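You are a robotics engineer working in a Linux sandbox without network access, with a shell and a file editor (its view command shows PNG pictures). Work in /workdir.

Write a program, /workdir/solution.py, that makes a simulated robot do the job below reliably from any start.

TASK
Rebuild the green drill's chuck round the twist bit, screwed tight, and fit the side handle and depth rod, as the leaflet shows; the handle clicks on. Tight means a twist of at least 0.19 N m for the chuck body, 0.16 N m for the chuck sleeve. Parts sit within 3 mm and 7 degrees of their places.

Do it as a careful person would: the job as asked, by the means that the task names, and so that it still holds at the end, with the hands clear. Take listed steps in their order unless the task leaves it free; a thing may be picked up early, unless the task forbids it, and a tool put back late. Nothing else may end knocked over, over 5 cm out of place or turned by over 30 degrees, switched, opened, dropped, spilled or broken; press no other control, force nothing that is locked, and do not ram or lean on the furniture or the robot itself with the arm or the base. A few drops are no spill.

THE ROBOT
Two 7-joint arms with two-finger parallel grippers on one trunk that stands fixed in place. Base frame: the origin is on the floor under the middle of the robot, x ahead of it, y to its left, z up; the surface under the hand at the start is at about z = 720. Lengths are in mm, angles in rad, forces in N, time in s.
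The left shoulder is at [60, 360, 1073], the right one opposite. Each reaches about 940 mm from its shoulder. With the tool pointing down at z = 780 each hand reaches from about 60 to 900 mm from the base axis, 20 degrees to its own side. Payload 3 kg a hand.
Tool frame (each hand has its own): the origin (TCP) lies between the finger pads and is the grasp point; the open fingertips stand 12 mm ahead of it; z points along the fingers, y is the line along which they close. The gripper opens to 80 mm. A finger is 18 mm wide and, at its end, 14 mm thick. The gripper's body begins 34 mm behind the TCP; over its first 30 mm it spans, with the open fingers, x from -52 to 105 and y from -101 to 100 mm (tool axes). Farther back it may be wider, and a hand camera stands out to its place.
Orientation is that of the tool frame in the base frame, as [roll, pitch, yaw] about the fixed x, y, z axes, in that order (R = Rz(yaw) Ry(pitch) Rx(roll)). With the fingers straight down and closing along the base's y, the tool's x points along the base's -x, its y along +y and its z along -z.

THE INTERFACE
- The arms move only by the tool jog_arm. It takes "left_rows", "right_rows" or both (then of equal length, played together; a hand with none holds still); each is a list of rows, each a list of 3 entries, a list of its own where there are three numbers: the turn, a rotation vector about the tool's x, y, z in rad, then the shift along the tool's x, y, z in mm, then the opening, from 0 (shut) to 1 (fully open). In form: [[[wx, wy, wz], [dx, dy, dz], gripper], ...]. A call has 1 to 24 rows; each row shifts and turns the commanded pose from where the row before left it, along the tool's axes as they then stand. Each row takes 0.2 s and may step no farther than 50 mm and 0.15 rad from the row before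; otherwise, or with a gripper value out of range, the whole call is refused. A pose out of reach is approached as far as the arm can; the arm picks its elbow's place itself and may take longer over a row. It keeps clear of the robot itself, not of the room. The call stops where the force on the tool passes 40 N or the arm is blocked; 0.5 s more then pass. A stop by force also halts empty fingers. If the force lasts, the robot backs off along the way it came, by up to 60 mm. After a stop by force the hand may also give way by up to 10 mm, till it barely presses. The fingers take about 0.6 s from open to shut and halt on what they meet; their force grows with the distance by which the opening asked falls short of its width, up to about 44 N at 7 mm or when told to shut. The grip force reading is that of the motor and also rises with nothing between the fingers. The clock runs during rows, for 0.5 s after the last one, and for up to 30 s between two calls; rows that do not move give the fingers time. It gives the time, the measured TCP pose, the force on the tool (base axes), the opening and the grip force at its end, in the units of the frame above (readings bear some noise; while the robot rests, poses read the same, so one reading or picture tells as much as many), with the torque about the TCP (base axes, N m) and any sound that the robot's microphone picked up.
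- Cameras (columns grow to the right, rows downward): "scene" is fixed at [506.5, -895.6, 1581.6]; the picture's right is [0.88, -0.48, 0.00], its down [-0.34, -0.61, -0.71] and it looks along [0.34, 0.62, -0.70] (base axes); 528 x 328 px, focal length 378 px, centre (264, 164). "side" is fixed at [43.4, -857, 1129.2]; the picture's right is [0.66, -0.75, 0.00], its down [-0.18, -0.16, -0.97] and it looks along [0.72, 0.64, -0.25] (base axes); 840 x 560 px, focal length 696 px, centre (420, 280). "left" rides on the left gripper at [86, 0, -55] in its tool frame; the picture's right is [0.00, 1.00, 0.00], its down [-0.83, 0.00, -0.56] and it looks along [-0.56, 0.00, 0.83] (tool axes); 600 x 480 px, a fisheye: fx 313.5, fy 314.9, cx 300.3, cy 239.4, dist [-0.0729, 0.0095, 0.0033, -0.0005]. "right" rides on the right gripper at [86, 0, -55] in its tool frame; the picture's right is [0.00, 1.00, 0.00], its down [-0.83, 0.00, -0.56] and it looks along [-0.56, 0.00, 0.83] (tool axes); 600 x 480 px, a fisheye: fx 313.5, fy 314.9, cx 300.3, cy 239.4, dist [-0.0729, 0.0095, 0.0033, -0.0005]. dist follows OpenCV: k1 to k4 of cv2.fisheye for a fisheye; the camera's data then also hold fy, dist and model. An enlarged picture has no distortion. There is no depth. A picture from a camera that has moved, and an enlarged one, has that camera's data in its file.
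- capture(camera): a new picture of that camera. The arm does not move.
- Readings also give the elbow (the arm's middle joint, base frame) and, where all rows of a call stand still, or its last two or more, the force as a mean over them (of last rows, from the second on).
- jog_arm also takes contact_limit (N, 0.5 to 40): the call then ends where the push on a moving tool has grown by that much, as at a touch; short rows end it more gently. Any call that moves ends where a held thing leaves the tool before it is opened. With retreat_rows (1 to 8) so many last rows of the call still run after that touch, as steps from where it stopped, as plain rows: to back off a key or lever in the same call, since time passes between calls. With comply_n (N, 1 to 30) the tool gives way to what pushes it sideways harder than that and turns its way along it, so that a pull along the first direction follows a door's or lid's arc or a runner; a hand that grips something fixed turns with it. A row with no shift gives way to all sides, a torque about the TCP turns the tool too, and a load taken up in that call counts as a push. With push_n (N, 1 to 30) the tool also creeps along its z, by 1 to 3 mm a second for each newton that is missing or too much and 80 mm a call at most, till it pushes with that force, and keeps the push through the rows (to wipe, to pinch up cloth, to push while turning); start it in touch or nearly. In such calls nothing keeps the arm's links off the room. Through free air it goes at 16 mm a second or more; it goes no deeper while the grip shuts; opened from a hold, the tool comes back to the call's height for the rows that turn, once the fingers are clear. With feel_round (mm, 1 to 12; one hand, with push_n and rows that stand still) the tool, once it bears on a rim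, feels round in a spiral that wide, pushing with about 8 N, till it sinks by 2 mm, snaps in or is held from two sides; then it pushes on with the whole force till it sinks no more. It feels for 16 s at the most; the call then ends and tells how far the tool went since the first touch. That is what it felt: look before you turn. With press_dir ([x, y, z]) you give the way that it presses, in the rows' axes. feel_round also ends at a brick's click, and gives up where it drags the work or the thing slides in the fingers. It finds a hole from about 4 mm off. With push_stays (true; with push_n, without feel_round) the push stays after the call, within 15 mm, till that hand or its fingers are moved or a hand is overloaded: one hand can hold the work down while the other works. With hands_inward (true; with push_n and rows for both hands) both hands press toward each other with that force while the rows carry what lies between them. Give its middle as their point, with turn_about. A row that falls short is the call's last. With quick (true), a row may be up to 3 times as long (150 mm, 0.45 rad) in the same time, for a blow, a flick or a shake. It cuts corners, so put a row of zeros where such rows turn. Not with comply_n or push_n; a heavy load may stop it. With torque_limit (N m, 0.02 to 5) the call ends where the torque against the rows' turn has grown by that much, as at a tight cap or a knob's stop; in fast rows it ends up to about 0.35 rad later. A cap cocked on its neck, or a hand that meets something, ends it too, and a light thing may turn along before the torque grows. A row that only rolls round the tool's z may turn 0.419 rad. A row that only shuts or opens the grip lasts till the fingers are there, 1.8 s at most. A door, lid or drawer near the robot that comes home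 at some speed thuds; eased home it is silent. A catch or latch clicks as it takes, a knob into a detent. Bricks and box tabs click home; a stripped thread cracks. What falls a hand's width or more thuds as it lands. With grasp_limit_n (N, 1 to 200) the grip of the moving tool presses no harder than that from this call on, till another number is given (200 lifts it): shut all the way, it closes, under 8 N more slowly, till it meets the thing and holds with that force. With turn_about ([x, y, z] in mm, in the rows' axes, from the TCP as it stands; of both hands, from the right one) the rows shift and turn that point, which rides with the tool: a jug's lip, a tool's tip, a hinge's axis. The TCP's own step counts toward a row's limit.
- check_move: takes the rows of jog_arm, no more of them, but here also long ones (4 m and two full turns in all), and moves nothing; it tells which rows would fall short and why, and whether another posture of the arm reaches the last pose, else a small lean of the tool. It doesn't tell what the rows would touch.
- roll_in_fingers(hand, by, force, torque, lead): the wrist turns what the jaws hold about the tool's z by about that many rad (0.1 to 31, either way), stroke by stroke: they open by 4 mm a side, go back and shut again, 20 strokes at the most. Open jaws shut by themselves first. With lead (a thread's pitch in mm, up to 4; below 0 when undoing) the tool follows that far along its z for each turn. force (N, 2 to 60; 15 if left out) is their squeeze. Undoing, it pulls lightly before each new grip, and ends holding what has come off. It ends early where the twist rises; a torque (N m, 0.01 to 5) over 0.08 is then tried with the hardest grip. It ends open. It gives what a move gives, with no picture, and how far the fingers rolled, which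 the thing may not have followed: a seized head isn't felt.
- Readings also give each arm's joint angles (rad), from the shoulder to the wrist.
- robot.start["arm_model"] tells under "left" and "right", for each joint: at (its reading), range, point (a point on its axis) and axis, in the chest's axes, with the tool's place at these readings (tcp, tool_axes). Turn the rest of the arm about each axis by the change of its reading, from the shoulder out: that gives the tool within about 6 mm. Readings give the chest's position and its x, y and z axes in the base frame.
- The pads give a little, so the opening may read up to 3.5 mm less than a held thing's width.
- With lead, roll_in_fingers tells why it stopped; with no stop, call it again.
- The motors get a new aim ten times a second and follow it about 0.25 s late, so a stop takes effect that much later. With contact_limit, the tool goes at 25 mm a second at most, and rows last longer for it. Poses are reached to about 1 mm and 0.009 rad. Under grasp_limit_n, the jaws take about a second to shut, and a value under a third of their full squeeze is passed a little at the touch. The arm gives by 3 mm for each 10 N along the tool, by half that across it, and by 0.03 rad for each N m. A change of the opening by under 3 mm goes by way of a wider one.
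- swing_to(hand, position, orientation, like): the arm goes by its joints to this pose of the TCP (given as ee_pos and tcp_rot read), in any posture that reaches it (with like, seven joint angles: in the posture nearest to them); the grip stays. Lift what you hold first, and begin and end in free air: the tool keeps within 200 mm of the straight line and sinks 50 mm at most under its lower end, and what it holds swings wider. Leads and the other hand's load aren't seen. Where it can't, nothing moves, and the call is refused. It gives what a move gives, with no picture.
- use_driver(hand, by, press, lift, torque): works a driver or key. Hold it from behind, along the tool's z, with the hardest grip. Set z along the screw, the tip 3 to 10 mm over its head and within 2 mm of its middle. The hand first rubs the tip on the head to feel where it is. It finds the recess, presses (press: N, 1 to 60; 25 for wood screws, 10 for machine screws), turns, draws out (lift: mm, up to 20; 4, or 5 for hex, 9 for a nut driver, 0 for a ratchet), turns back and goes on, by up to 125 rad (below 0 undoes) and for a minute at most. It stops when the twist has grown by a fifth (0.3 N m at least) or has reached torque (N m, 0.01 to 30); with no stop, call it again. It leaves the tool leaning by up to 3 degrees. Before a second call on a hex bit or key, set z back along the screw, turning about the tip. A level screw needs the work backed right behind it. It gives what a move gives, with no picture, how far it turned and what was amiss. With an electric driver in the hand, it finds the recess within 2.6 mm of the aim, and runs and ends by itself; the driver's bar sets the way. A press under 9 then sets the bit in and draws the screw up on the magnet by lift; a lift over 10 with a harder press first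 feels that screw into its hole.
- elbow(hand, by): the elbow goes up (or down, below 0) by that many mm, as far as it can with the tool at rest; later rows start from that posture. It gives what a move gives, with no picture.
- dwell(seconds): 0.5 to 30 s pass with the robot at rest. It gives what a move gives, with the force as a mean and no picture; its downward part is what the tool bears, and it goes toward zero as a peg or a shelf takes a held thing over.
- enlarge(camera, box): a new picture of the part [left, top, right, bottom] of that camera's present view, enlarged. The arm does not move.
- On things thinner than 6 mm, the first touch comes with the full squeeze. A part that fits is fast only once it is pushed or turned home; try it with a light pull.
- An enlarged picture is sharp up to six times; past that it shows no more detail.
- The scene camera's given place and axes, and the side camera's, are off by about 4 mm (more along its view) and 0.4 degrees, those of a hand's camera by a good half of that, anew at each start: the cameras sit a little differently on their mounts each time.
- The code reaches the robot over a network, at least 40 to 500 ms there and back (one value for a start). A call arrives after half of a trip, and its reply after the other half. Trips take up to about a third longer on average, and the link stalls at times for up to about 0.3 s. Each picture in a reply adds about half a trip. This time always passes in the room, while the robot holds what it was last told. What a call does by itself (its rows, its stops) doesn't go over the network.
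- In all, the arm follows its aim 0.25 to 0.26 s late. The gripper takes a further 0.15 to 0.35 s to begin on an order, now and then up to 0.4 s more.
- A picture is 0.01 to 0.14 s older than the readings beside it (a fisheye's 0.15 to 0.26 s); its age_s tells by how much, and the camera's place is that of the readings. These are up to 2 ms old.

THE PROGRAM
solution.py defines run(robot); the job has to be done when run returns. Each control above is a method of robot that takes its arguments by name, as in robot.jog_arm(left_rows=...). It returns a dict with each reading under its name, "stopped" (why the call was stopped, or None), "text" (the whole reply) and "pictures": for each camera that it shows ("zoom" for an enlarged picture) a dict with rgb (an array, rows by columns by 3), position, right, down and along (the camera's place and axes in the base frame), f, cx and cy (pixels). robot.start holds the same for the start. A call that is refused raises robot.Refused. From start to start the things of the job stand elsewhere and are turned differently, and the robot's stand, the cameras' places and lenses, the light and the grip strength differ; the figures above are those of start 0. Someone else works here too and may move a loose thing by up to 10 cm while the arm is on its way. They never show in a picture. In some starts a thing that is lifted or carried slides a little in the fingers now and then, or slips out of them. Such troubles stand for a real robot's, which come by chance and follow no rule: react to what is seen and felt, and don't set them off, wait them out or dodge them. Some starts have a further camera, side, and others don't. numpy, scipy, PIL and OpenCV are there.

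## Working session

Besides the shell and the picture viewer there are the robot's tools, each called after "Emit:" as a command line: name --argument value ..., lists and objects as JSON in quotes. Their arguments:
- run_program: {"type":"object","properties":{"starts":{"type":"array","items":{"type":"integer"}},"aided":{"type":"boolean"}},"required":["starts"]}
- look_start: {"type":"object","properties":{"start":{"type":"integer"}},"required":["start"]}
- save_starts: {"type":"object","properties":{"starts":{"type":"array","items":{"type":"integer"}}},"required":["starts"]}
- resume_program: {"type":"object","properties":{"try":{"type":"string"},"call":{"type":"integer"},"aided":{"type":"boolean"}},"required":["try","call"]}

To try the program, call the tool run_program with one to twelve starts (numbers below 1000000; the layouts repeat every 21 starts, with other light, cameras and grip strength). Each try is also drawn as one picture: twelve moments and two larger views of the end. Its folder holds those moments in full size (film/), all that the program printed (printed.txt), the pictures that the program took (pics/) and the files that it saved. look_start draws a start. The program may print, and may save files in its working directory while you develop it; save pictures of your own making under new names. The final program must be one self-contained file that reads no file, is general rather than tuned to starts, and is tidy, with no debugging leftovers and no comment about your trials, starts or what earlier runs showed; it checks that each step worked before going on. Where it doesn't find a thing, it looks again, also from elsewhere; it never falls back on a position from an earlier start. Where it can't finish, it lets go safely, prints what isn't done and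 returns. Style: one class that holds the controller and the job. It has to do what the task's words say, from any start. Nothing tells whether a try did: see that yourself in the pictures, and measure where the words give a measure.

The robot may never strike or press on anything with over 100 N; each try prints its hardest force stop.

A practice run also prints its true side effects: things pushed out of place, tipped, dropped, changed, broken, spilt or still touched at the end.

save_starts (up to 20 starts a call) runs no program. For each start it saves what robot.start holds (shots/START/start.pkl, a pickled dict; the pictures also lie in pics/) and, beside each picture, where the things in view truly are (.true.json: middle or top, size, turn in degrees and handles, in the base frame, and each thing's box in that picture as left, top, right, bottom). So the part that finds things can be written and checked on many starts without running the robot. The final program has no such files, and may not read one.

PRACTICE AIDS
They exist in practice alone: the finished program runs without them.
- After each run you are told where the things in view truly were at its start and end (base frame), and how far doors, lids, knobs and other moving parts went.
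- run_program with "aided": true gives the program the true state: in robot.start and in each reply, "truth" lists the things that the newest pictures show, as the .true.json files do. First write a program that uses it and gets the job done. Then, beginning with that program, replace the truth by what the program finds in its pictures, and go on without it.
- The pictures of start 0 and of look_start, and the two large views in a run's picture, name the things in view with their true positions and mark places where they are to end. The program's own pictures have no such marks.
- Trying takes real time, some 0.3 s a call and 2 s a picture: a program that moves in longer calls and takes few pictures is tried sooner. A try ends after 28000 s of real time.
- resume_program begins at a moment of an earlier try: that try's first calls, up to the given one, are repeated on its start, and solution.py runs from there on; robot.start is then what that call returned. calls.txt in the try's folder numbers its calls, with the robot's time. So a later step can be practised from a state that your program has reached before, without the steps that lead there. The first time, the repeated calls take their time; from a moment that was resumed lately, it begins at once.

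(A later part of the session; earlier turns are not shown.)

```bash
cd /workdir; ls -la; cat core.py
```

```text
total 136
drwxr-xr-x  8 agent agent  4096 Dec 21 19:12 .
drwxr-xr-x 22 root  root   4096 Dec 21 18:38 ..
drwxr-xr-x  2 agent agent  4096 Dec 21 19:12 __pycache__
-rw-r--r--  1 agent agent  2362 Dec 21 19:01 ba1.py
-rw-r--r--  1 agent agent  3197 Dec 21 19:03 base.py
-rw-r--r--  1 agent agent 16337 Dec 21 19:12 core.py
-rw-r--r--  1 agent agent  2580 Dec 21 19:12 dev.py
-rw-r--r--  1 agent agent  5851 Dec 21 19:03 ef.py
-rw-r--r--  1 agent agent   686 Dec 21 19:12 exp.py
-rw-r--r--  1 agent agent   396 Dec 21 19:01 f1.py
-rw-r--r--  1 agent agent   933 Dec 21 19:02 f2.py
-rw-r--r--  1 agent agent   883 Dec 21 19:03 f3.py
-rw-r--r--  1 agent agent  1184 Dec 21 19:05 g1.py
-rw-r--r--  1 agent agent  1682 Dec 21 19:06 g2.py
-rw-r--r--  1 agent agent   490 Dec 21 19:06 g3.py
-rw-r--r--  1 agent agent  2844 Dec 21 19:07 g4.py
-rw-r--r--  1 agent agent  2259 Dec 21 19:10 ik.py
-rw-r--r--  1 agent agent  5143 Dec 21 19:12 job.py
-rw-r--r--  1 agent agent  1539 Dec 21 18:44 lib.py
-rw-r--r--  1 agent agent   536 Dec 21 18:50 mont.py
drwxr-xr-x  2 agent agent  4096 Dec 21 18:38 pics
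drwxr-xr-x 10 agent agent  4096 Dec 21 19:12 runs
drwxr-xr-x 22 agent agent  4096 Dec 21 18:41 shots
-rw-r--r--  1 agent agent  1331 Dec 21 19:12 solution.py
drwxr-xr-x  3 agent agent  4096 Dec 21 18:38 start0
-rw-r--r--  1 agent agent  1064 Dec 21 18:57 t1.py
drwxr-xr-x  2 agent agent  4096 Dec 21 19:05 tmp
"""Rebuilds the drill's chuck and fits the side handle and the depth rod.

Lengths are in mm and angles in rad. A pose is a 4 x 4 matrix, and a hold is the pose of a part
in the tool's frame. Parts are measured by fitting their edges to the hand cameras' pictures.
"""
from types import SimpleNamespace as Record

import cv2
import numpy as np
from scipy.spatial import ConvexHull
from scipy.spatial.transform import Rotation as Rot

DEG = np.pi / 180
UP = np.array([0.0, 0.0, 1.0])
DOWN = np.diag([-1.0, 1.0, -1.0])
SIDE = {'right': 1, 'left': -1}
PAD = 3.8                   # the pads' middle along the tool's z
TIP = 12.3                  # the fingertips along the tool's z


# ---------------------------------------------------------------- poses

def pose(p=(0, 0, 0), turn=(0, 0, 0)):
    T = np.eye(4)
    T[:3, :3] = turn if np.ndim(turn) == 2 else Rot.from_rotvec(turn).as_matrix()
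    T[:3, 3] = p
    return T


def upright(p, yaw=0.0):
    return pose(p, yaw * UP)


def inv(T):
    return np.linalg.inv(T)


def apply(T, X):
    return np.asarray(X, float) @ T[:3, :3].T + T[:3, 3]


def shifted(T, by):
    return pose(by) @ T


def yaw_of(T):
    return np.arctan2(T[1, 0], T[0, 0])


def wrap(a, period=2 * np.pi):
    return (a + period / 2) % period - period / 2


def gap(A, B):
    """The distance and the angle between two poses."""
    return np.linalg.norm(A[:3, 3] - B[:3, 3]), Rot.from_matrix(A[:3, :3].T @ B[:3, :3]).magnitude()


def tool_at(p, yaw=0.0, lean=0.0, back=PAD):
    """A tool pose with p between the pads. The camera sits opposite to yaw; the fingers lean toward yaw."""
    R = Rot.from_euler('ZY', [yaw, -lean]).as_matrix() @ DOWN
    return pose(np.asarray(p, float) - back * R[:, 2], R)


def split(hand, T):
    """A tool pose as position, lean (a rotation vector) and yaw, the yaw within that wrist's range."""
    axis = np.cross(-UP, T[:3, 2])
    lean = axis / max(np.linalg.norm(axis), 1e-9) * np.arccos(np.clip(-T[2, 2], -1, 1))
    middle = SIDE[hand] * 62 * DEG
    yaw = yaw_of(Rot.from_rotvec(-lean).as_matrix() @ T[:3, :3] @ DOWN)
    return np.r_[T[:3, 3], lean, middle + wrap(yaw - middle)]


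def line(hand, A, B, step, turn):
    """The poses after A on the straight way to B."""
    a, b = split(hand, A), split(hand, B)
    d = b - a
    n = int(max(1, np.ceil(np.linalg.norm(d[:3]) / step), np.ceil((np.linalg.norm(d[3:6]) + abs(d[6])) / turn)))
    return [pose(v[:3], v[3:6]) @ upright((0, 0, 0), v[6]) @ pose(turn=DOWN) for v in np.linspace(a, b, n + 1)[1:]]


# ---------------------------------------------------------------- shapes
# A shape has convex solids, whose outline is seen, and marks: edges on its faces. An edge is
# sampled as rows of point, direction and the normal of its face.

def lathe(*profile, at=(0, 0)):
    a = np.arange(48) * np.pi / 24
    return np.vstack([np.c_[at[0] + r * np.cos(a), at[1] + r * np.sin(a), np.full(48, z)] for r, z in profile])


def mirrored(*corners):
    return np.array([(x, s * y, z) for x, y, z in corners for s in (-1, 1)], float)


def block(lo, hi):
    return np.array([(x, y, z) for x in (lo[0], hi[0]) for y in (lo[1], hi[1]) for z in (lo[2], hi[2])], float)


def circle(r, z, n, at=(0, 0), flank=False):
    a = (np.arange(n) + 0.5) * 2 * np.pi / n
    out = np.c_[np.cos(a), np.sin(a), np.zeros(n)]
    return np.c_[r * out + (*at, z), np.cross(UP, out), out if flank else np.tile(UP, (n, 1))]


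def segment(a, b, n, normal=UP):
    a, b = np.array(a, float), np.array(b, float)
    along = np.linspace(0.15, 0.85, n)[:, None]
    return np.c_[a + along * (b - a), np.tile(np.r_[(b - a) / np.linalg.norm(b - a), normal], (n, 1))]


def polygon(corners, n):
    return np.vstack([segment(a, b, n) for a, b in zip(corners, np.roll(corners, -1, 0))])


def shape(solids=(), marks=(), step=1.5, floor=-np.inf):
    marks = np.vstack(marks) if len(marks) else np.zeros((0, 9))
    return Record(solids=list(solids), marks=marks, step=step, floor=floor, points=np.vstack([*solids, marks[:, :3]]))


def finger_edges(width, side):
    out = np.array([1, side, 1])
    ends = np.array([[(7.91, 9.6, 10.22), (8.49, 9.41, -4.6)], [(9.04, 8.1, -4.82), (-8.88, 8.1, -4.87)],
                     [(8.51, 0, -4.6), (8.49, 9.41, -4.6)], [(-8.46, -0.11, -4.88), (-8.88, 8.1, -4.87)],
                     [(5.85, -0.21, 12.33), (8.34, 14.18, 10.8)], [(8.34, 14.18, 10.8), (8.21, 14.45, -5.25)]])
    return np.vstack([segment(a, b, 14, (1, 0, 0)) for a, b in (ends + (0, width / 2, 0)) * out])


def finger_solids(width):
    w = width / 2
    tip = block((-9.3, w - 0.5, -5.5), (9.3, w + 15, 12.8))
    shank = np.vstack([block((-9.5, w + 7.5, -5), (9.5, w + 17, -5)), block((-12, w + 15, -36), (12, w + 32, -22))])
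    return [s * (1, side, 1) for s in (tip, shank) for side in (-1, 1)]


# The drill's frame lies on top of its collar, with x along the pistol grip.
NOSE_HEIGHT = 220.0
NOSE = shape(marks=[circle(4.9, 16.9, 24), circle(8.9, 3.85, 30, flank=True), circle(8.9, 0, 24, flank=True),
                    circle(19.55, 0, 60, flank=True), circle(21.4, -1.8, 60, flank=True),
                    circle(21.4, -21.9, 60, flank=True), circle(26.9, -21.9, 50, flank=True)])

# Each part's frame lies in the middle of its foot (the handle's: under its ring, x toward the lug).
RING_TOP, ROD_HOLE = 18.3, 39.8
HANDLE = shape(
    [lathe((28.85, 0), (28.85, RING_TOP)), block((27, -7.4, 0), (47.5, 7.4, RING_TOP)),
     block((-46, -9, 0), (-27, 9, RING_TOP)),
     lathe((10, 42), (14.9, 48), (14.9, 134), (12, 138))[:, ::-1] * (-1, 1, 1) + (0, 0, 15)],
    [circle(21.65, RING_TOP, 60), circle(3.3, RING_TOP, 16, (ROD_HOLE, 0))], step=3)

BODY_TOP, SLOT = 33.0, 9.15
SLOTS = [polygon(apply(upright((0, 0, BODY_TOP), k * 120 * DEG),
                       [(4.86, -3.3, 0), (13.44, -3.3, 0), (13.44, 3.3, 0), (4.86, 3.3, 0)]), 7) for k in range(3)]
FACE = shape(marks=[circle(3.3, BODY_TOP, 20), circle(14.3, BODY_TOP, 36), *SLOTS])
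BODY = shape([lathe((19.4, 1), (19.4, 8)), lathe((15.2, 8), (15.2, 32), (14.3, BODY_TOP))], [FACE.marks], step=3)

SLEEVE = shape([lathe((20.5, 0), (21.3, 1.5), (21.3, 21), (14.06, 36))],
               [circle(10.67, 36, 40), circle(14.06, 36, 40)], step=2)

JAW = shape([block((-4, -3, 0), (4, 3, 15.8)),
             mirrored((4, 3, 15.8), (-3.2, 3, 15.8), (-5.8, 0.7, 15.8), (-0.6, 3, 30.7), (-3.2, 3, 30.7),
                      (-5.8, 0.7, 30.7), (-1, 2.4, 32), (-4.8, 0.7, 32))], step=0.6)

BIT = shape([lathe((2.6, 0), (3, 0.5), (3, 91), (0.3, 93))], step=1.2)
ROD = shape([lathe((2.6, 0), (3, 0.5), (3, 124.5), (2.6, 125)), lathe((7.5, 30), (7.5, 42))], step=1.2)


def edges(form, eye, hiders=()):
    """The edges of a shape that are seen from eye: rows of point, direction and 1 for its outline."""
    look = form.points.mean(0) - eye
    look /= np.linalg.norm(look)
    right = np.cross(look, (0.31, 0.52, 0.79))
    right /= np.linalg.norm(right)
    plane = np.c_[right, np.cross(look, right)]

    def flat(X):
        return (X - eye) @ plane / np.maximum((X - eye) @ look, 1)[:, None]

    def outside(E, hull):
        return (flat(E[:, :3]) @ hull.equations[:, :2].T + hull.equations[:, 2]).max(1) > 1e-3

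    hulls = [ConvexHull(flat(s)) for s in form.solids]
    marks = form.marks[((eye - form.marks[:, :3]) * form.marks[:, 6:]).sum(1) > 0]
    found = [np.c_[marks[:, :6], np.zeros(len(marks))]]
    for solid, hull in zip(form.solids, hulls):
        corner = solid[hull.vertices]
        side = np.roll(corner, -1, 0) - corner
        length = np.linalg.norm(side, axis=1)
        s = np.arange(form.step / 2, length.sum(), form.step)
        i = np.searchsorted(np.cumsum(length), s)
        along = side[i] / length[i, None]
        E = np.c_[corner[i] + along * (s - np.cumsum(length)[i] + length[i])[:, None], along, np.ones(len(s))]
        for other in hulls:
            if other is not hull:
                E = E[outside(E, other)]
        found.append(E[E[:, 2] > form.floor])
    E = np.vstack(found)
    for solid in hiders:
        E = E[outside(E, ConvexHull(flat(solid)))]
    return E


# ---------------------------------------------------------------- fitting shapes to pictures

def project(view, X):
    c = apply(inv(view.camera), X)
    return view.f * c[..., :2] / np.maximum(c[..., 2:], 1) + view.centre


def seen_edges(view, form, T):
    hiders = [apply(inv(T), s) for s in view.hiders]
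    return edges(form, apply(inv(T), view.camera[:3, 3]), hiders)


def in_picture(view, E, T):
    """Where edges lie in a picture, their normals (outward for an outline), and which are inside it."""
    uv = project(view, apply(T, E[:, :3]))
    along = project(view, apply(T, E[:, :3] + 0.05 * E[:, 3:6])) - uv
    along /= np.linalg.norm(along, axis=1, keepdims=True) + 1e-12
    inside = ((uv > 4) & (uv < np.array(view.log.shape[1::-1]) - 4)).all(1)
    return uv, along[:, ::-1] * (1, -1), inside


def scale_at(view, form, T):
    return view.f / np.linalg.norm(apply(T, form.points.mean(0)) - view.camera[:3, 3])


def nearest_edges(view, uv, normal, reach):
    """The offset along each normal to the best edge within reach pixels, and that edge's strength."""
    s = np.arange(-int(reach) - 2, int(reach) + 3.0)
    across = np.linspace(-3, 3, 5)[:, None] * (normal[:, None, None, ::-1] * (1, -1))
    at = (uv[:, None, None] + s[:, None, None] * normal[:, None, None] + across - 0.5).astype(np.float32)
    at = at.reshape(len(uv), -1, 2)
    colour = cv2.remap(view.log, at[..., 0], at[..., 1], cv2.INTER_LINEAR, borderMode=cv2.BORDER_REPLICATE)
    colour = colour.reshape(len(uv), len(s), 5, 3).mean(2)
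    slope = np.linalg.norm(colour[:, 2:] - colour[:, :-2], axis=2)
    before, here, after = slope[:, :-2], slope[:, 1:-1], slope[:, 2:]
    merit = ((here >= before) & (here >= after)) * np.minimum(here, 0.25) * np.exp(-1.4 * (s[2:-2] / reach) ** 2)
    best = np.arange(len(uv)), merit.argmax(1)
    a, b, c = before[best], here[best], after[best]
    offset = s[2:-2][best[1]] + np.clip(0.5 * (a - c) / (a - 2 * b + c - 1e-9), -0.5, 0.5)
    return offset, (merit[best] > 0) * np.clip((b - 0.02) / 0.06, 0, 1)


def fit(views, form, T, spread, reaches=(1.2, 0.8, 0.5, 0.3, 0.2), about=None):
    """Refines the pose T of a shape. spread: how far it may be off (shift, turn) in the frame about.

    Returns the pose and the share of the shape's edges that the pictures bear out."""
    about = T if about is None else about
    spread = np.asarray(spread, float)

    def placed(x):
        return about @ pose(*(x * spread).reshape(2, 3)) @ inv(about) @ T

    x, share = np.zeros(6), 0.0
    for reach in reaches:
        slopes, misses, weights, sizes = [], [], [], []
        for view in views:
            E = seen_edges(view, form, placed(x))
            uv, normal, inside = in_picture(view, E, placed(x))
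            if inside.sum() < 8:
                return T, 0.0
            E, uv, normal = E[inside], uv[inside], normal[inside]
            pixels = max(3.0, reach * scale_at(view, form, T))
            offset, weight = nearest_edges(view, uv, normal, pixels)
            slopes.append(np.array([((project(view, apply(placed(x + 1e-3 * e), E[:, :3])) - uv) * normal).sum(1)
                                    for e in np.eye(6)]).T * 1e3)
            misses.append(offset)
            weights.append(weight)
            sizes.append(np.full(len(E), pixels))
        J, miss, weight, size = map(np.concatenate, (slopes, misses, weights, sizes))
        step = np.zeros(6)
        for _ in range(12):
            w = 0.3 * weight / (1 + (4 * (miss - J @ step) / size) ** 2) ** 1.5
            step = np.linalg.solve(J.T @ (J * w[:, None]) + np.eye(6), J.T @ (w * miss) - x)
        x = x + step
        share = np.mean(np.minimum(2 * weight, 1) * (abs(miss - J @ step) < 0.6 * size))
    return placed(x), share


def search(view, form, starts, shifts, grain):
    """Of all start poses with all shifts (spaced by grain), the pose whose edges match best."""
    blur = max(1.0, 0.6 * grain * scale_at(view, form, starts[0]))
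    soft = cv2.GaussianBlur(view.log, (0, 0), blur)
    slope = np.stack([cv2.Sobel(soft, -1, 1, 0), cv2.Sobel(soft, -1, 0, 1)], -1) * blur
    best = -1.0, starts[0]
    for T in starts:
        E = seen_edges(view, form, T)
        if len(E) < 8:
            continue
        E = E[::1 + len(E) // 200]
        normal = in_picture(view, E, T)[1]
        uv = project(view, apply(T, E[:, :3]) + shifts[:, None]).astype(int)
        inside = ((uv >= 0) & (uv < soft.shape[1::-1])).all(2)
        uv *= inside[..., None]
        across = np.einsum('snck,nk->snc', slope[uv[..., 1], uv[..., 0]], normal.astype(np.float32))
        merit = (np.tanh(np.linalg.norm(across, axis=2)) * inside).mean(1)
        if merit.max() > best[0]:
            best = merit.max(), shifted(T, shifts[merit.argmax()])
    return best[1]


def grid(grain, *spans):
    """Shifts on a lattice, up to each of the given vectors either way."""
    shifts = np.zeros((1, 3))
    for span in np.array(spans, float):
        n = int(np.ceil(np.linalg.norm(span) / grain))
        shifts = (shifts[:, None] + np.linspace(-1, 1, 2 * n + 1)[:, None] * span).reshape(-1, 3)
    return shifts


# ---------------------------------------------------------------- reach and room

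def joints_for(model, chest, hand, poses):
    """For each tool pose: how far its joints stay from their ends (below 0: out of reach)."""
    poses = np.array(poses)
    side = SIDE[hand]
    lo, hi = np.array(model['range']).T + [[0.06], [-0.06]]
    lo[3], lo[2], hi[2] = 0.47, -0.7, 0.7
    out = poses[:, :2, 3] - model['point'][0][:2]
    q = np.tile([0, 0.7, 0, 1.5, 0, 0.5, 0], (len(poses), 1))
    q[:, 0] = side * np.arctan2(out[:, 1], out[:, 0])
    q[:, 6] = q[:, 0] - side * np.array([split(hand, T)[6] for T in poses])
    for _ in range(35):
        q = np.clip(q, lo, hi)
        R, p, axes, points = np.tile(np.eye(3), (len(q), 1, 1)), np.tile(chest, (len(q), 1)), [], []
        for i, (axis, point) in enumerate(zip(np.array(model['axis']), np.array(model['point']))):
            axes.append(R @ axis)
            points.append(R @ point + p)
            R = R @ Rot.from_rotvec(np.outer(q[:, i] - model['at'][i], axis)).as_matrix()
            p = points[-1] - R @ point
        tcp, axes, points = R @ model['tcp'] + p, np.stack(axes, 1), np.stack(points, 1)
        turn = poses[:, :3, :3] @ np.array(model['tool_axes']) @ R.transpose(0, 2, 1)
        miss = np.c_[(poses[:, :3, 3] - tcp) / 300, Rot.from_matrix(turn).as_rotvec()][..., None]
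        J = np.concatenate([np.cross(axes, tcp[:, None] - points) / 300, axes], 2)
        pull = (J @ miss)[..., 0]
        J = J * ~((q <= lo) & (pull < 0) | (q >= hi) & (pull > 0))[..., None]
        step = (J @ np.linalg.solve(J.transpose(0, 2, 1) @ J + 1e-3 * np.eye(6), miss))[..., 0]
        q = q + step / np.maximum(1, abs(step).max(1, keepdims=True) / 0.3)
    spare = np.maximum(np.minimum(q - lo, hi - q)[:, [3, 5, 6]].min(1), 0)
    return np.where(np.linalg.norm(miss[..., 0], axis=1) < 0.004, spare, -1.0)


def cloud(lo, hi, step=8.0):
    """Points on the surface of a box."""
    X = np.stack(np.meshgrid(*[np.linspace(a, b, int(np.ceil((b - a) / step)) + 1) for a, b in zip(lo, hi)]), -1)
    X = X.reshape(-1, 3)
    return X[(np.isclose(X, lo) | np.isclose(X, hi)).any(1)]


def gripper_boxes(width):
    w = width / 2
    return np.array([[(-8.5, w, -5), (8.5, w + 14.5, TIP)], [(-8.5, -w - 14.5, -5), (8.5, -w, TIP)],
                     [(-11, w + 8, -34), (11, w + 28, -5)], [(-11, -w - 28, -34), (11, -w - 8, -5)],
                     [(-32, -102, -100), (32, 102, -34)], [(68, -22, -85), (106, 22, -46)],
                     [(30, -12, -110), (85, 12, -70)], [(-55, -55, -270), (55, 55, -100)]], float)


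def room(T, boxes, points, table):
    """The least distance from boxes that ride on the tool at T to the points and to the table."""
    middle, half = boxes.mean(1), (boxes[:, 1] - boxes[:, 0]) / 2
    least = (apply(T, middle)[:, 2] - half @ abs(T[2, :3])).min() - table + 3
    X = apply(inv(T), points)
    X = X[((X > boxes.min((0, 1)) - 30) & (X < boxes.max((0, 1)) + 30)).all(1)]
    if len(X):
        least = min(least, np.linalg.norm(np.maximum(abs(X[:, None] - middle) - half, 0), axis=2).min())
    return min(least, 30.0)
```

```bash
cd /workdir; cat job.py; echo ------; cat dev.py; echo ------; cat exp.py; echo -----; cat solution.py; echo ----; cat mont.py
```

```text
from core import *

class Trouble(Exception):
    pass

class Job:
    def __init__(self, robot):
        self.robot = robot
        self.state = dict(robot.start)
        self.table = 720.0
        self.opening = {h: 1.0 for h in SIDE}
        self.held = {h: None for h in SIDE}
        self.mount = {h: pose((85.5, 0, -55), np.array([[0, -0.8268, -0.5624], [1, 0, 0], [0, -0.5624, 0.8268]])) for h in SIDE}
        self.settled = False
        self.obstacles = {}

    def call(self, control, **arguments):
        reply = getattr(self.robot, control)(**arguments)
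        self.state.update(reply)
        self.settled = control in ('dwell', 'enlarge')
        return reply

    def tool(self, hand):
        return pose(self.state[hand + '_ee_pos'], Rot.from_euler('xyz', self.state[hand + '_tcp_rot']).as_matrix())

    def play(self, hand, poses, **options):
        rows, at = [], self.tool(hand)
        for T in poses:
            D, at = inv(at) @ T, T
            rows.append([Rot.from_matrix(D[:3, :3]).as_rotvec().tolist(), D[:3, 3].tolist(), self.opening[hand]])
        for i in range(0, len(rows), 24):
            reply = self.call('jog_arm', **{hand + '_rows': rows[i:i + 24]}, **options)
            if reply['stopped']:
                break
        return reply

    def go(self, hand, *goals, step=40, turn=0.13, **options):
        poses = [self.tool(hand)]
        for goal in goals:
            poses += line(hand, poses[-1], goal, step, turn)
        return self.play(hand, poses[1:], **options)

    def settle(self, hand, goal, within=0.5, tries=6):
        for _ in range(tries):
            far, turned = gap(self.tool(hand), goal)
            if np.linalg.norm((self.tool(hand) - goal)[:2, 3]) < within and far < 1.5 and turned < 0.4 * DEG:
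                break
            self.go(hand, goal)

    def grip(self, hand, width, **options):
        self.opening[hand] = float(np.clip(width / 80, 0, 1))
        self.play(hand, [self.tool(hand)] * 5, **options)
        return self.state[hand + '_width']

    def snap(self, hand, X, margin=6.0):
        """An enlarged picture of the points X."""
        if not self.settled:
            self.call('dwell', seconds=0.5)
        lens, T = self.robot.start['pictures'][hand], self.tool(hand)
        camera = T @ self.mount[hand]
        c = apply(inv(camera), X)
        r = np.linalg.norm(c[:, :2], axis=1) + 1e-9
        angle = np.arctan2(r, c[:, 2])
        bent = angle * np.polyval([*lens['dist'][::-1], 1], angle ** 2)
        uv = c[:, :2] * (bent / r)[:, None] * (lens['f'], lens['fy']) + (lens['cx'], lens['cy'])
        half = max(45, np.ptp(uv, axis=0).max() / 2 + margin * lens['f'] / np.linalg.norm(c.mean(0)))
        size = np.array(lens['rgb'].shape[1::-1])
        half = min(half, 200)
        middle = np.clip((uv.min(0) + uv.max(0)) / 2, half, size - half)
        picture = self.call('enlarge', camera=hand, box=[int(v) for v in (*(middle - half), *(middle + half))])['pictures']['zoom']
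        return Record(rgb=picture['rgb'], log=cv2.GaussianBlur(np.log(picture['rgb'].astype(np.float32) + 12), (0, 0), 1),
                      camera=camera, f=picture['f'], centre=np.array([picture['cx'], picture['cy']]),
                      hiders=[apply(T, s) for s in finger_solids(self.state[hand + '_width'])])

    def calibrate(self, hand):
        self.grip(hand, 56)
        width, T = self.state[hand + '_width'], self.tool(hand)
        fingers = [finger_edges(width, side) for side in (-1, 1)]
        views = [self.snap(hand, apply(T, E[:, :3])) for E in fingers]
        for v in views: v.hiders = []
        A = views[0].camera[:3, :3].T
        found = [search(v, shape(marks=[E]), [T], grid(0.7, 6 * A[0], 6 * A[1]), 0.7)[:3, 3] - T[:3, 3] for v, E in zip(views, fingers)]
        across = [d @ A[0] for d in found]
        depth = (T[:3, 3] - views[0].camera[:3, 3]) @ A[2]
        guess = shifted(T, np.mean(found, 0) - A[2] * depth * (across[1] - across[0]) / (width + 18))
        seen, share = self.fit(views, shape(marks=fingers), guess, [4] * 3 + [0.003] * 3, reaches=(1.5, 1, .6, .4, .3, .2, .2), name='fingers')
        self.mount[hand] = inv(seen) @ views[0].camera
        print('mount', hand, self.mount[hand][:3, 3], share)

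    def fit(self, views, form, T, spread, name='', **kw):
        return fit(views, form, T, spread, **kw)

    def measure(self, hand, form, guess, span, yaws=(0,), z=0.4, name='', tilt=0.0, turn=0.1, grain=0.8):
        view = self.snap(hand, apply(guess, form.points), span + 2)
        starts = [shifted(upright((0, 0, 0), a) @ shifted(guess, -guess[:3, 3]), guess[:3, 3]) for a in yaws]
        T = search(view, form, starts, grid(grain, (span, 0, 0), (0, span, 0)), grain)
        return self.fit([view], form, T, [3, 3, z, tilt, tilt, turn], about=upright(apply(T, form.points.mean(0))), name=name)

    def in_hand(self, hand, form, hold, name='', spread=(2, .3, 2, .005, .05, .02)):
        T = self.tool(hand)
        view = self.snap(hand, apply(T @ hold, form.points))
        P, share = self.fit([view], form, T @ hold, spread, about=T, name=name)
        return inv(T) @ P, share
------
import pickle, os, time, numpy as np, cv2, glob
import core
from core import *
np.set_printoptions(precision=2, suppress=True, linewidth=220)
class Rec:
    """records replies; replays the first `upto` calls of run `src` before going live"""
    def __init__(s, robot, src=None, upto=0, save=True, verbose=True):
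        s._r=robot; s.n=0; s.src=src; s.upto=upto; s.save=save; s.verbose=verbose
        s.Refused=robot.Refused if robot is not None else type('Refused',(Exception,),{})
        s.start=pickle.load(open(f'{src}/rec/start.pkl','rb')) if src else robot.start
        if save: os.makedirs('rec',exist_ok=True); pickle.dump(s.start,open('rec/start.pkl','wb'))
    def __getattr__(s,name):
        def f(**kw):
            s.n+=1
            if s.n<=s.upto:
                fn=f'{s.src}/rec/{s.n:04d}.pkl'
                if not os.path.exists(fn): raise SystemExit('end of record')
                n0,k0,r=pickle.load(open(fn,'rb'))
                if n0!=name: raise SystemExit(f'replay differs at {s.n}: {n0} vs {name}')
                if s.save: os.link(fn,f'rec/{s.n:04d}.pkl')
                for p in r.get('pictures',{}).values(): p['rgb']=cv2.imdecode(p['rgb'],1)
            else:
                r=getattr(s._r,name)(**kw)
                if s.save:
                    c=dict(r); c['pictures']={k:{**p,'rgb':cv2.imencode('.png',p['rgb'])[1]} for k,p in r.get('pictures',{}).items()}
                    pickle.dump((name,kw,c),open(f'rec/{s.n:04d}.pkl','wb'))
            if s.verbose and name not in('enlarge',) and not (name=='dwell' and kw['seconds']<=.5):
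                h=kw.get('hand') or ('left' if 'left_rows' in kw else 'right')
                o={k:(len(v) if 'rows' in k and isinstance(v,list) else (np.round(v,2).tolist() if isinstance(v,(list,float)) else v)) for k,v in kw.items()}
                ex=[l for l in r['text'].split('\n') if not l.startswith(('time','left','right','chest'))]
                print(f"#{s.n} t={r.get('time')} {name} {o} p={r.get(h+'_ee_pos')} F={r.get(h+'_ft_force')} M={r.get(h+'_moment')} w={r.get(h+'_width')} {' | '.join(ex)}")
            return r
        return f
def overlay(view,form,T,text=''):
    im=(255*(view.rgb[:,:,::-1]/255.)**.7).astype(np.uint8).copy()
    for u,v in project(view,apply(T,seen_edges(view,form,T)[:,:3]))-.5:
        if abs(u)<3000 and abs(v)<3000: cv2.circle(im,(int(u*16),int(v*16)),22,(0,255,0),-1,cv2.LINE_AA,4)
    cv2.putText(im,text,(4,im.shape[0]-10),0,.8,(0,255,255),2)
    return im
def fmt(T): return f"{T[:3,3]} rv{np.degrees(Rot.from_matrix(T[:3,:3]).as_rotvec())}"
------
from job import *
from dev import *
class Exp(Job):
    def fit(self, views, form, T, spread, name='', **kw):
        P,share=fit(views,form,T,spread,**kw); os.makedirs('ov',exist_ok=True)
        for i,v in enumerate(views): cv2.imwrite(f'ov/{self.robot.n:04d}_{name}{i}.jpg',overlay(v,form,P,f'{name} {share:.2f}'))
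        print('  fit',name,fmt(P),round(share,2)); return P,share
    def truth(self,name):
        return [t for t in self.robot.start['truth'] if t['name']==name]
    def feel(self,hand,push,wide=None,n=4):
        o=dict(feel_round=wide) if wide else {}
        return self.play(hand,[self.tool(hand)]*n,push_n=push,press_dir=(-self.tool(hand)[2,:3]).tolist(),**o)
-----
import sys; sys.path.insert(0,'/workdir')
from exp import *
def run(robot):
    j=Exp(Rec(robot)); h='right'
    j.calibrate('right'); j.calibrate('left'); j.grip(h,80)
    j.go(h,tool_at((740,-130,1010)),tool_at((780,-130,1000)))
    D,_=j.measure(h,NOSE,upright((780,-130,940),-90*DEG),4,name='nose',z=1,turn=0)
    t=j.truth('side handle')[0]; H=upright([*t['centre'][:2],720],t['yaw']*DEG)@pose((45.3,0,0))
    G=tool_at((0,0,12.5),np.pi)
    j.go(h,tool_at((650,-130,1000)),shifted(H@G,(0,0,200)),shifted(H@G,(0,0,70)))
    H,_=j.measure(h,HANDLE,H,5,np.array([-2,0,2])*DEG,name='handle')
    j.settle(h,shifted(H@G,(0,0,35))); j.go(h,H@G,step=12); j.settle(h,H@G)
    j.grip(h,0); hold=inv(j.tool(h))@H
    j.go(h,shifted(j.tool(h),(0,0,60)))
    print(fmt(inv(hold))); hold,_=j.in_hand(h,HANDLE,hold,'handle_in'); print(fmt(inv(hold)))
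    seat=D@pose((0,0,-22))
    j.go(h,shifted(j.tool(h),(0,0,200)),shifted(seat@inv(hold),(-120,0,55)),shifted(seat@inv(hold),(0,0,55)))
    hold,_=j.in_hand(h,HANDLE,hold,'handle_in'); print(fmt(inv(hold)))
    T=seat@inv(hold); print('seat',fmt(T))
    j.go(h,shifted(T,(0,0,26)),step=15); j.settle(h,shifted(T,(0,0,26)))
    j.go(h,shifted(T,(0,0,-2)),step=2,contact_limit=6)
    j.feel(h,10); j.feel(h,20);  j.feel(h,30)
    j.go(h,shifted(j.tool(h),(0,0,8)),step=1,contact_limit=40)
----
import sys,cv2,numpy as np
out,cols,w=sys.argv[1],int(sys.argv[2]),int(sys.argv[3]); ims=[]
for f in sys.argv[4:]:
    im=cv2.imread(f); h=w; s=min(w/im.shape[1],h/im.shape[0]); im=cv2.resize(im,None,fx=s,fy=s,interpolation=cv2.INTER_AREA)
    c=np.zeros((h,w,3),np.uint8); c[:im.shape[0],:im.shape[1]]=im[:h,:w]; cv2.putText(c,f.split('/')[-1][:-4],(3,14),0,0.45,(0,255,255),1); ims.append(c)
while len(ims)%cols: ims.append(np.zeros_like(ims[0]))
cv2.imwrite(out,np.vstack([np.hstack(ims[i:i+cols]) for i in range(0,len(ims),cols)]))
```

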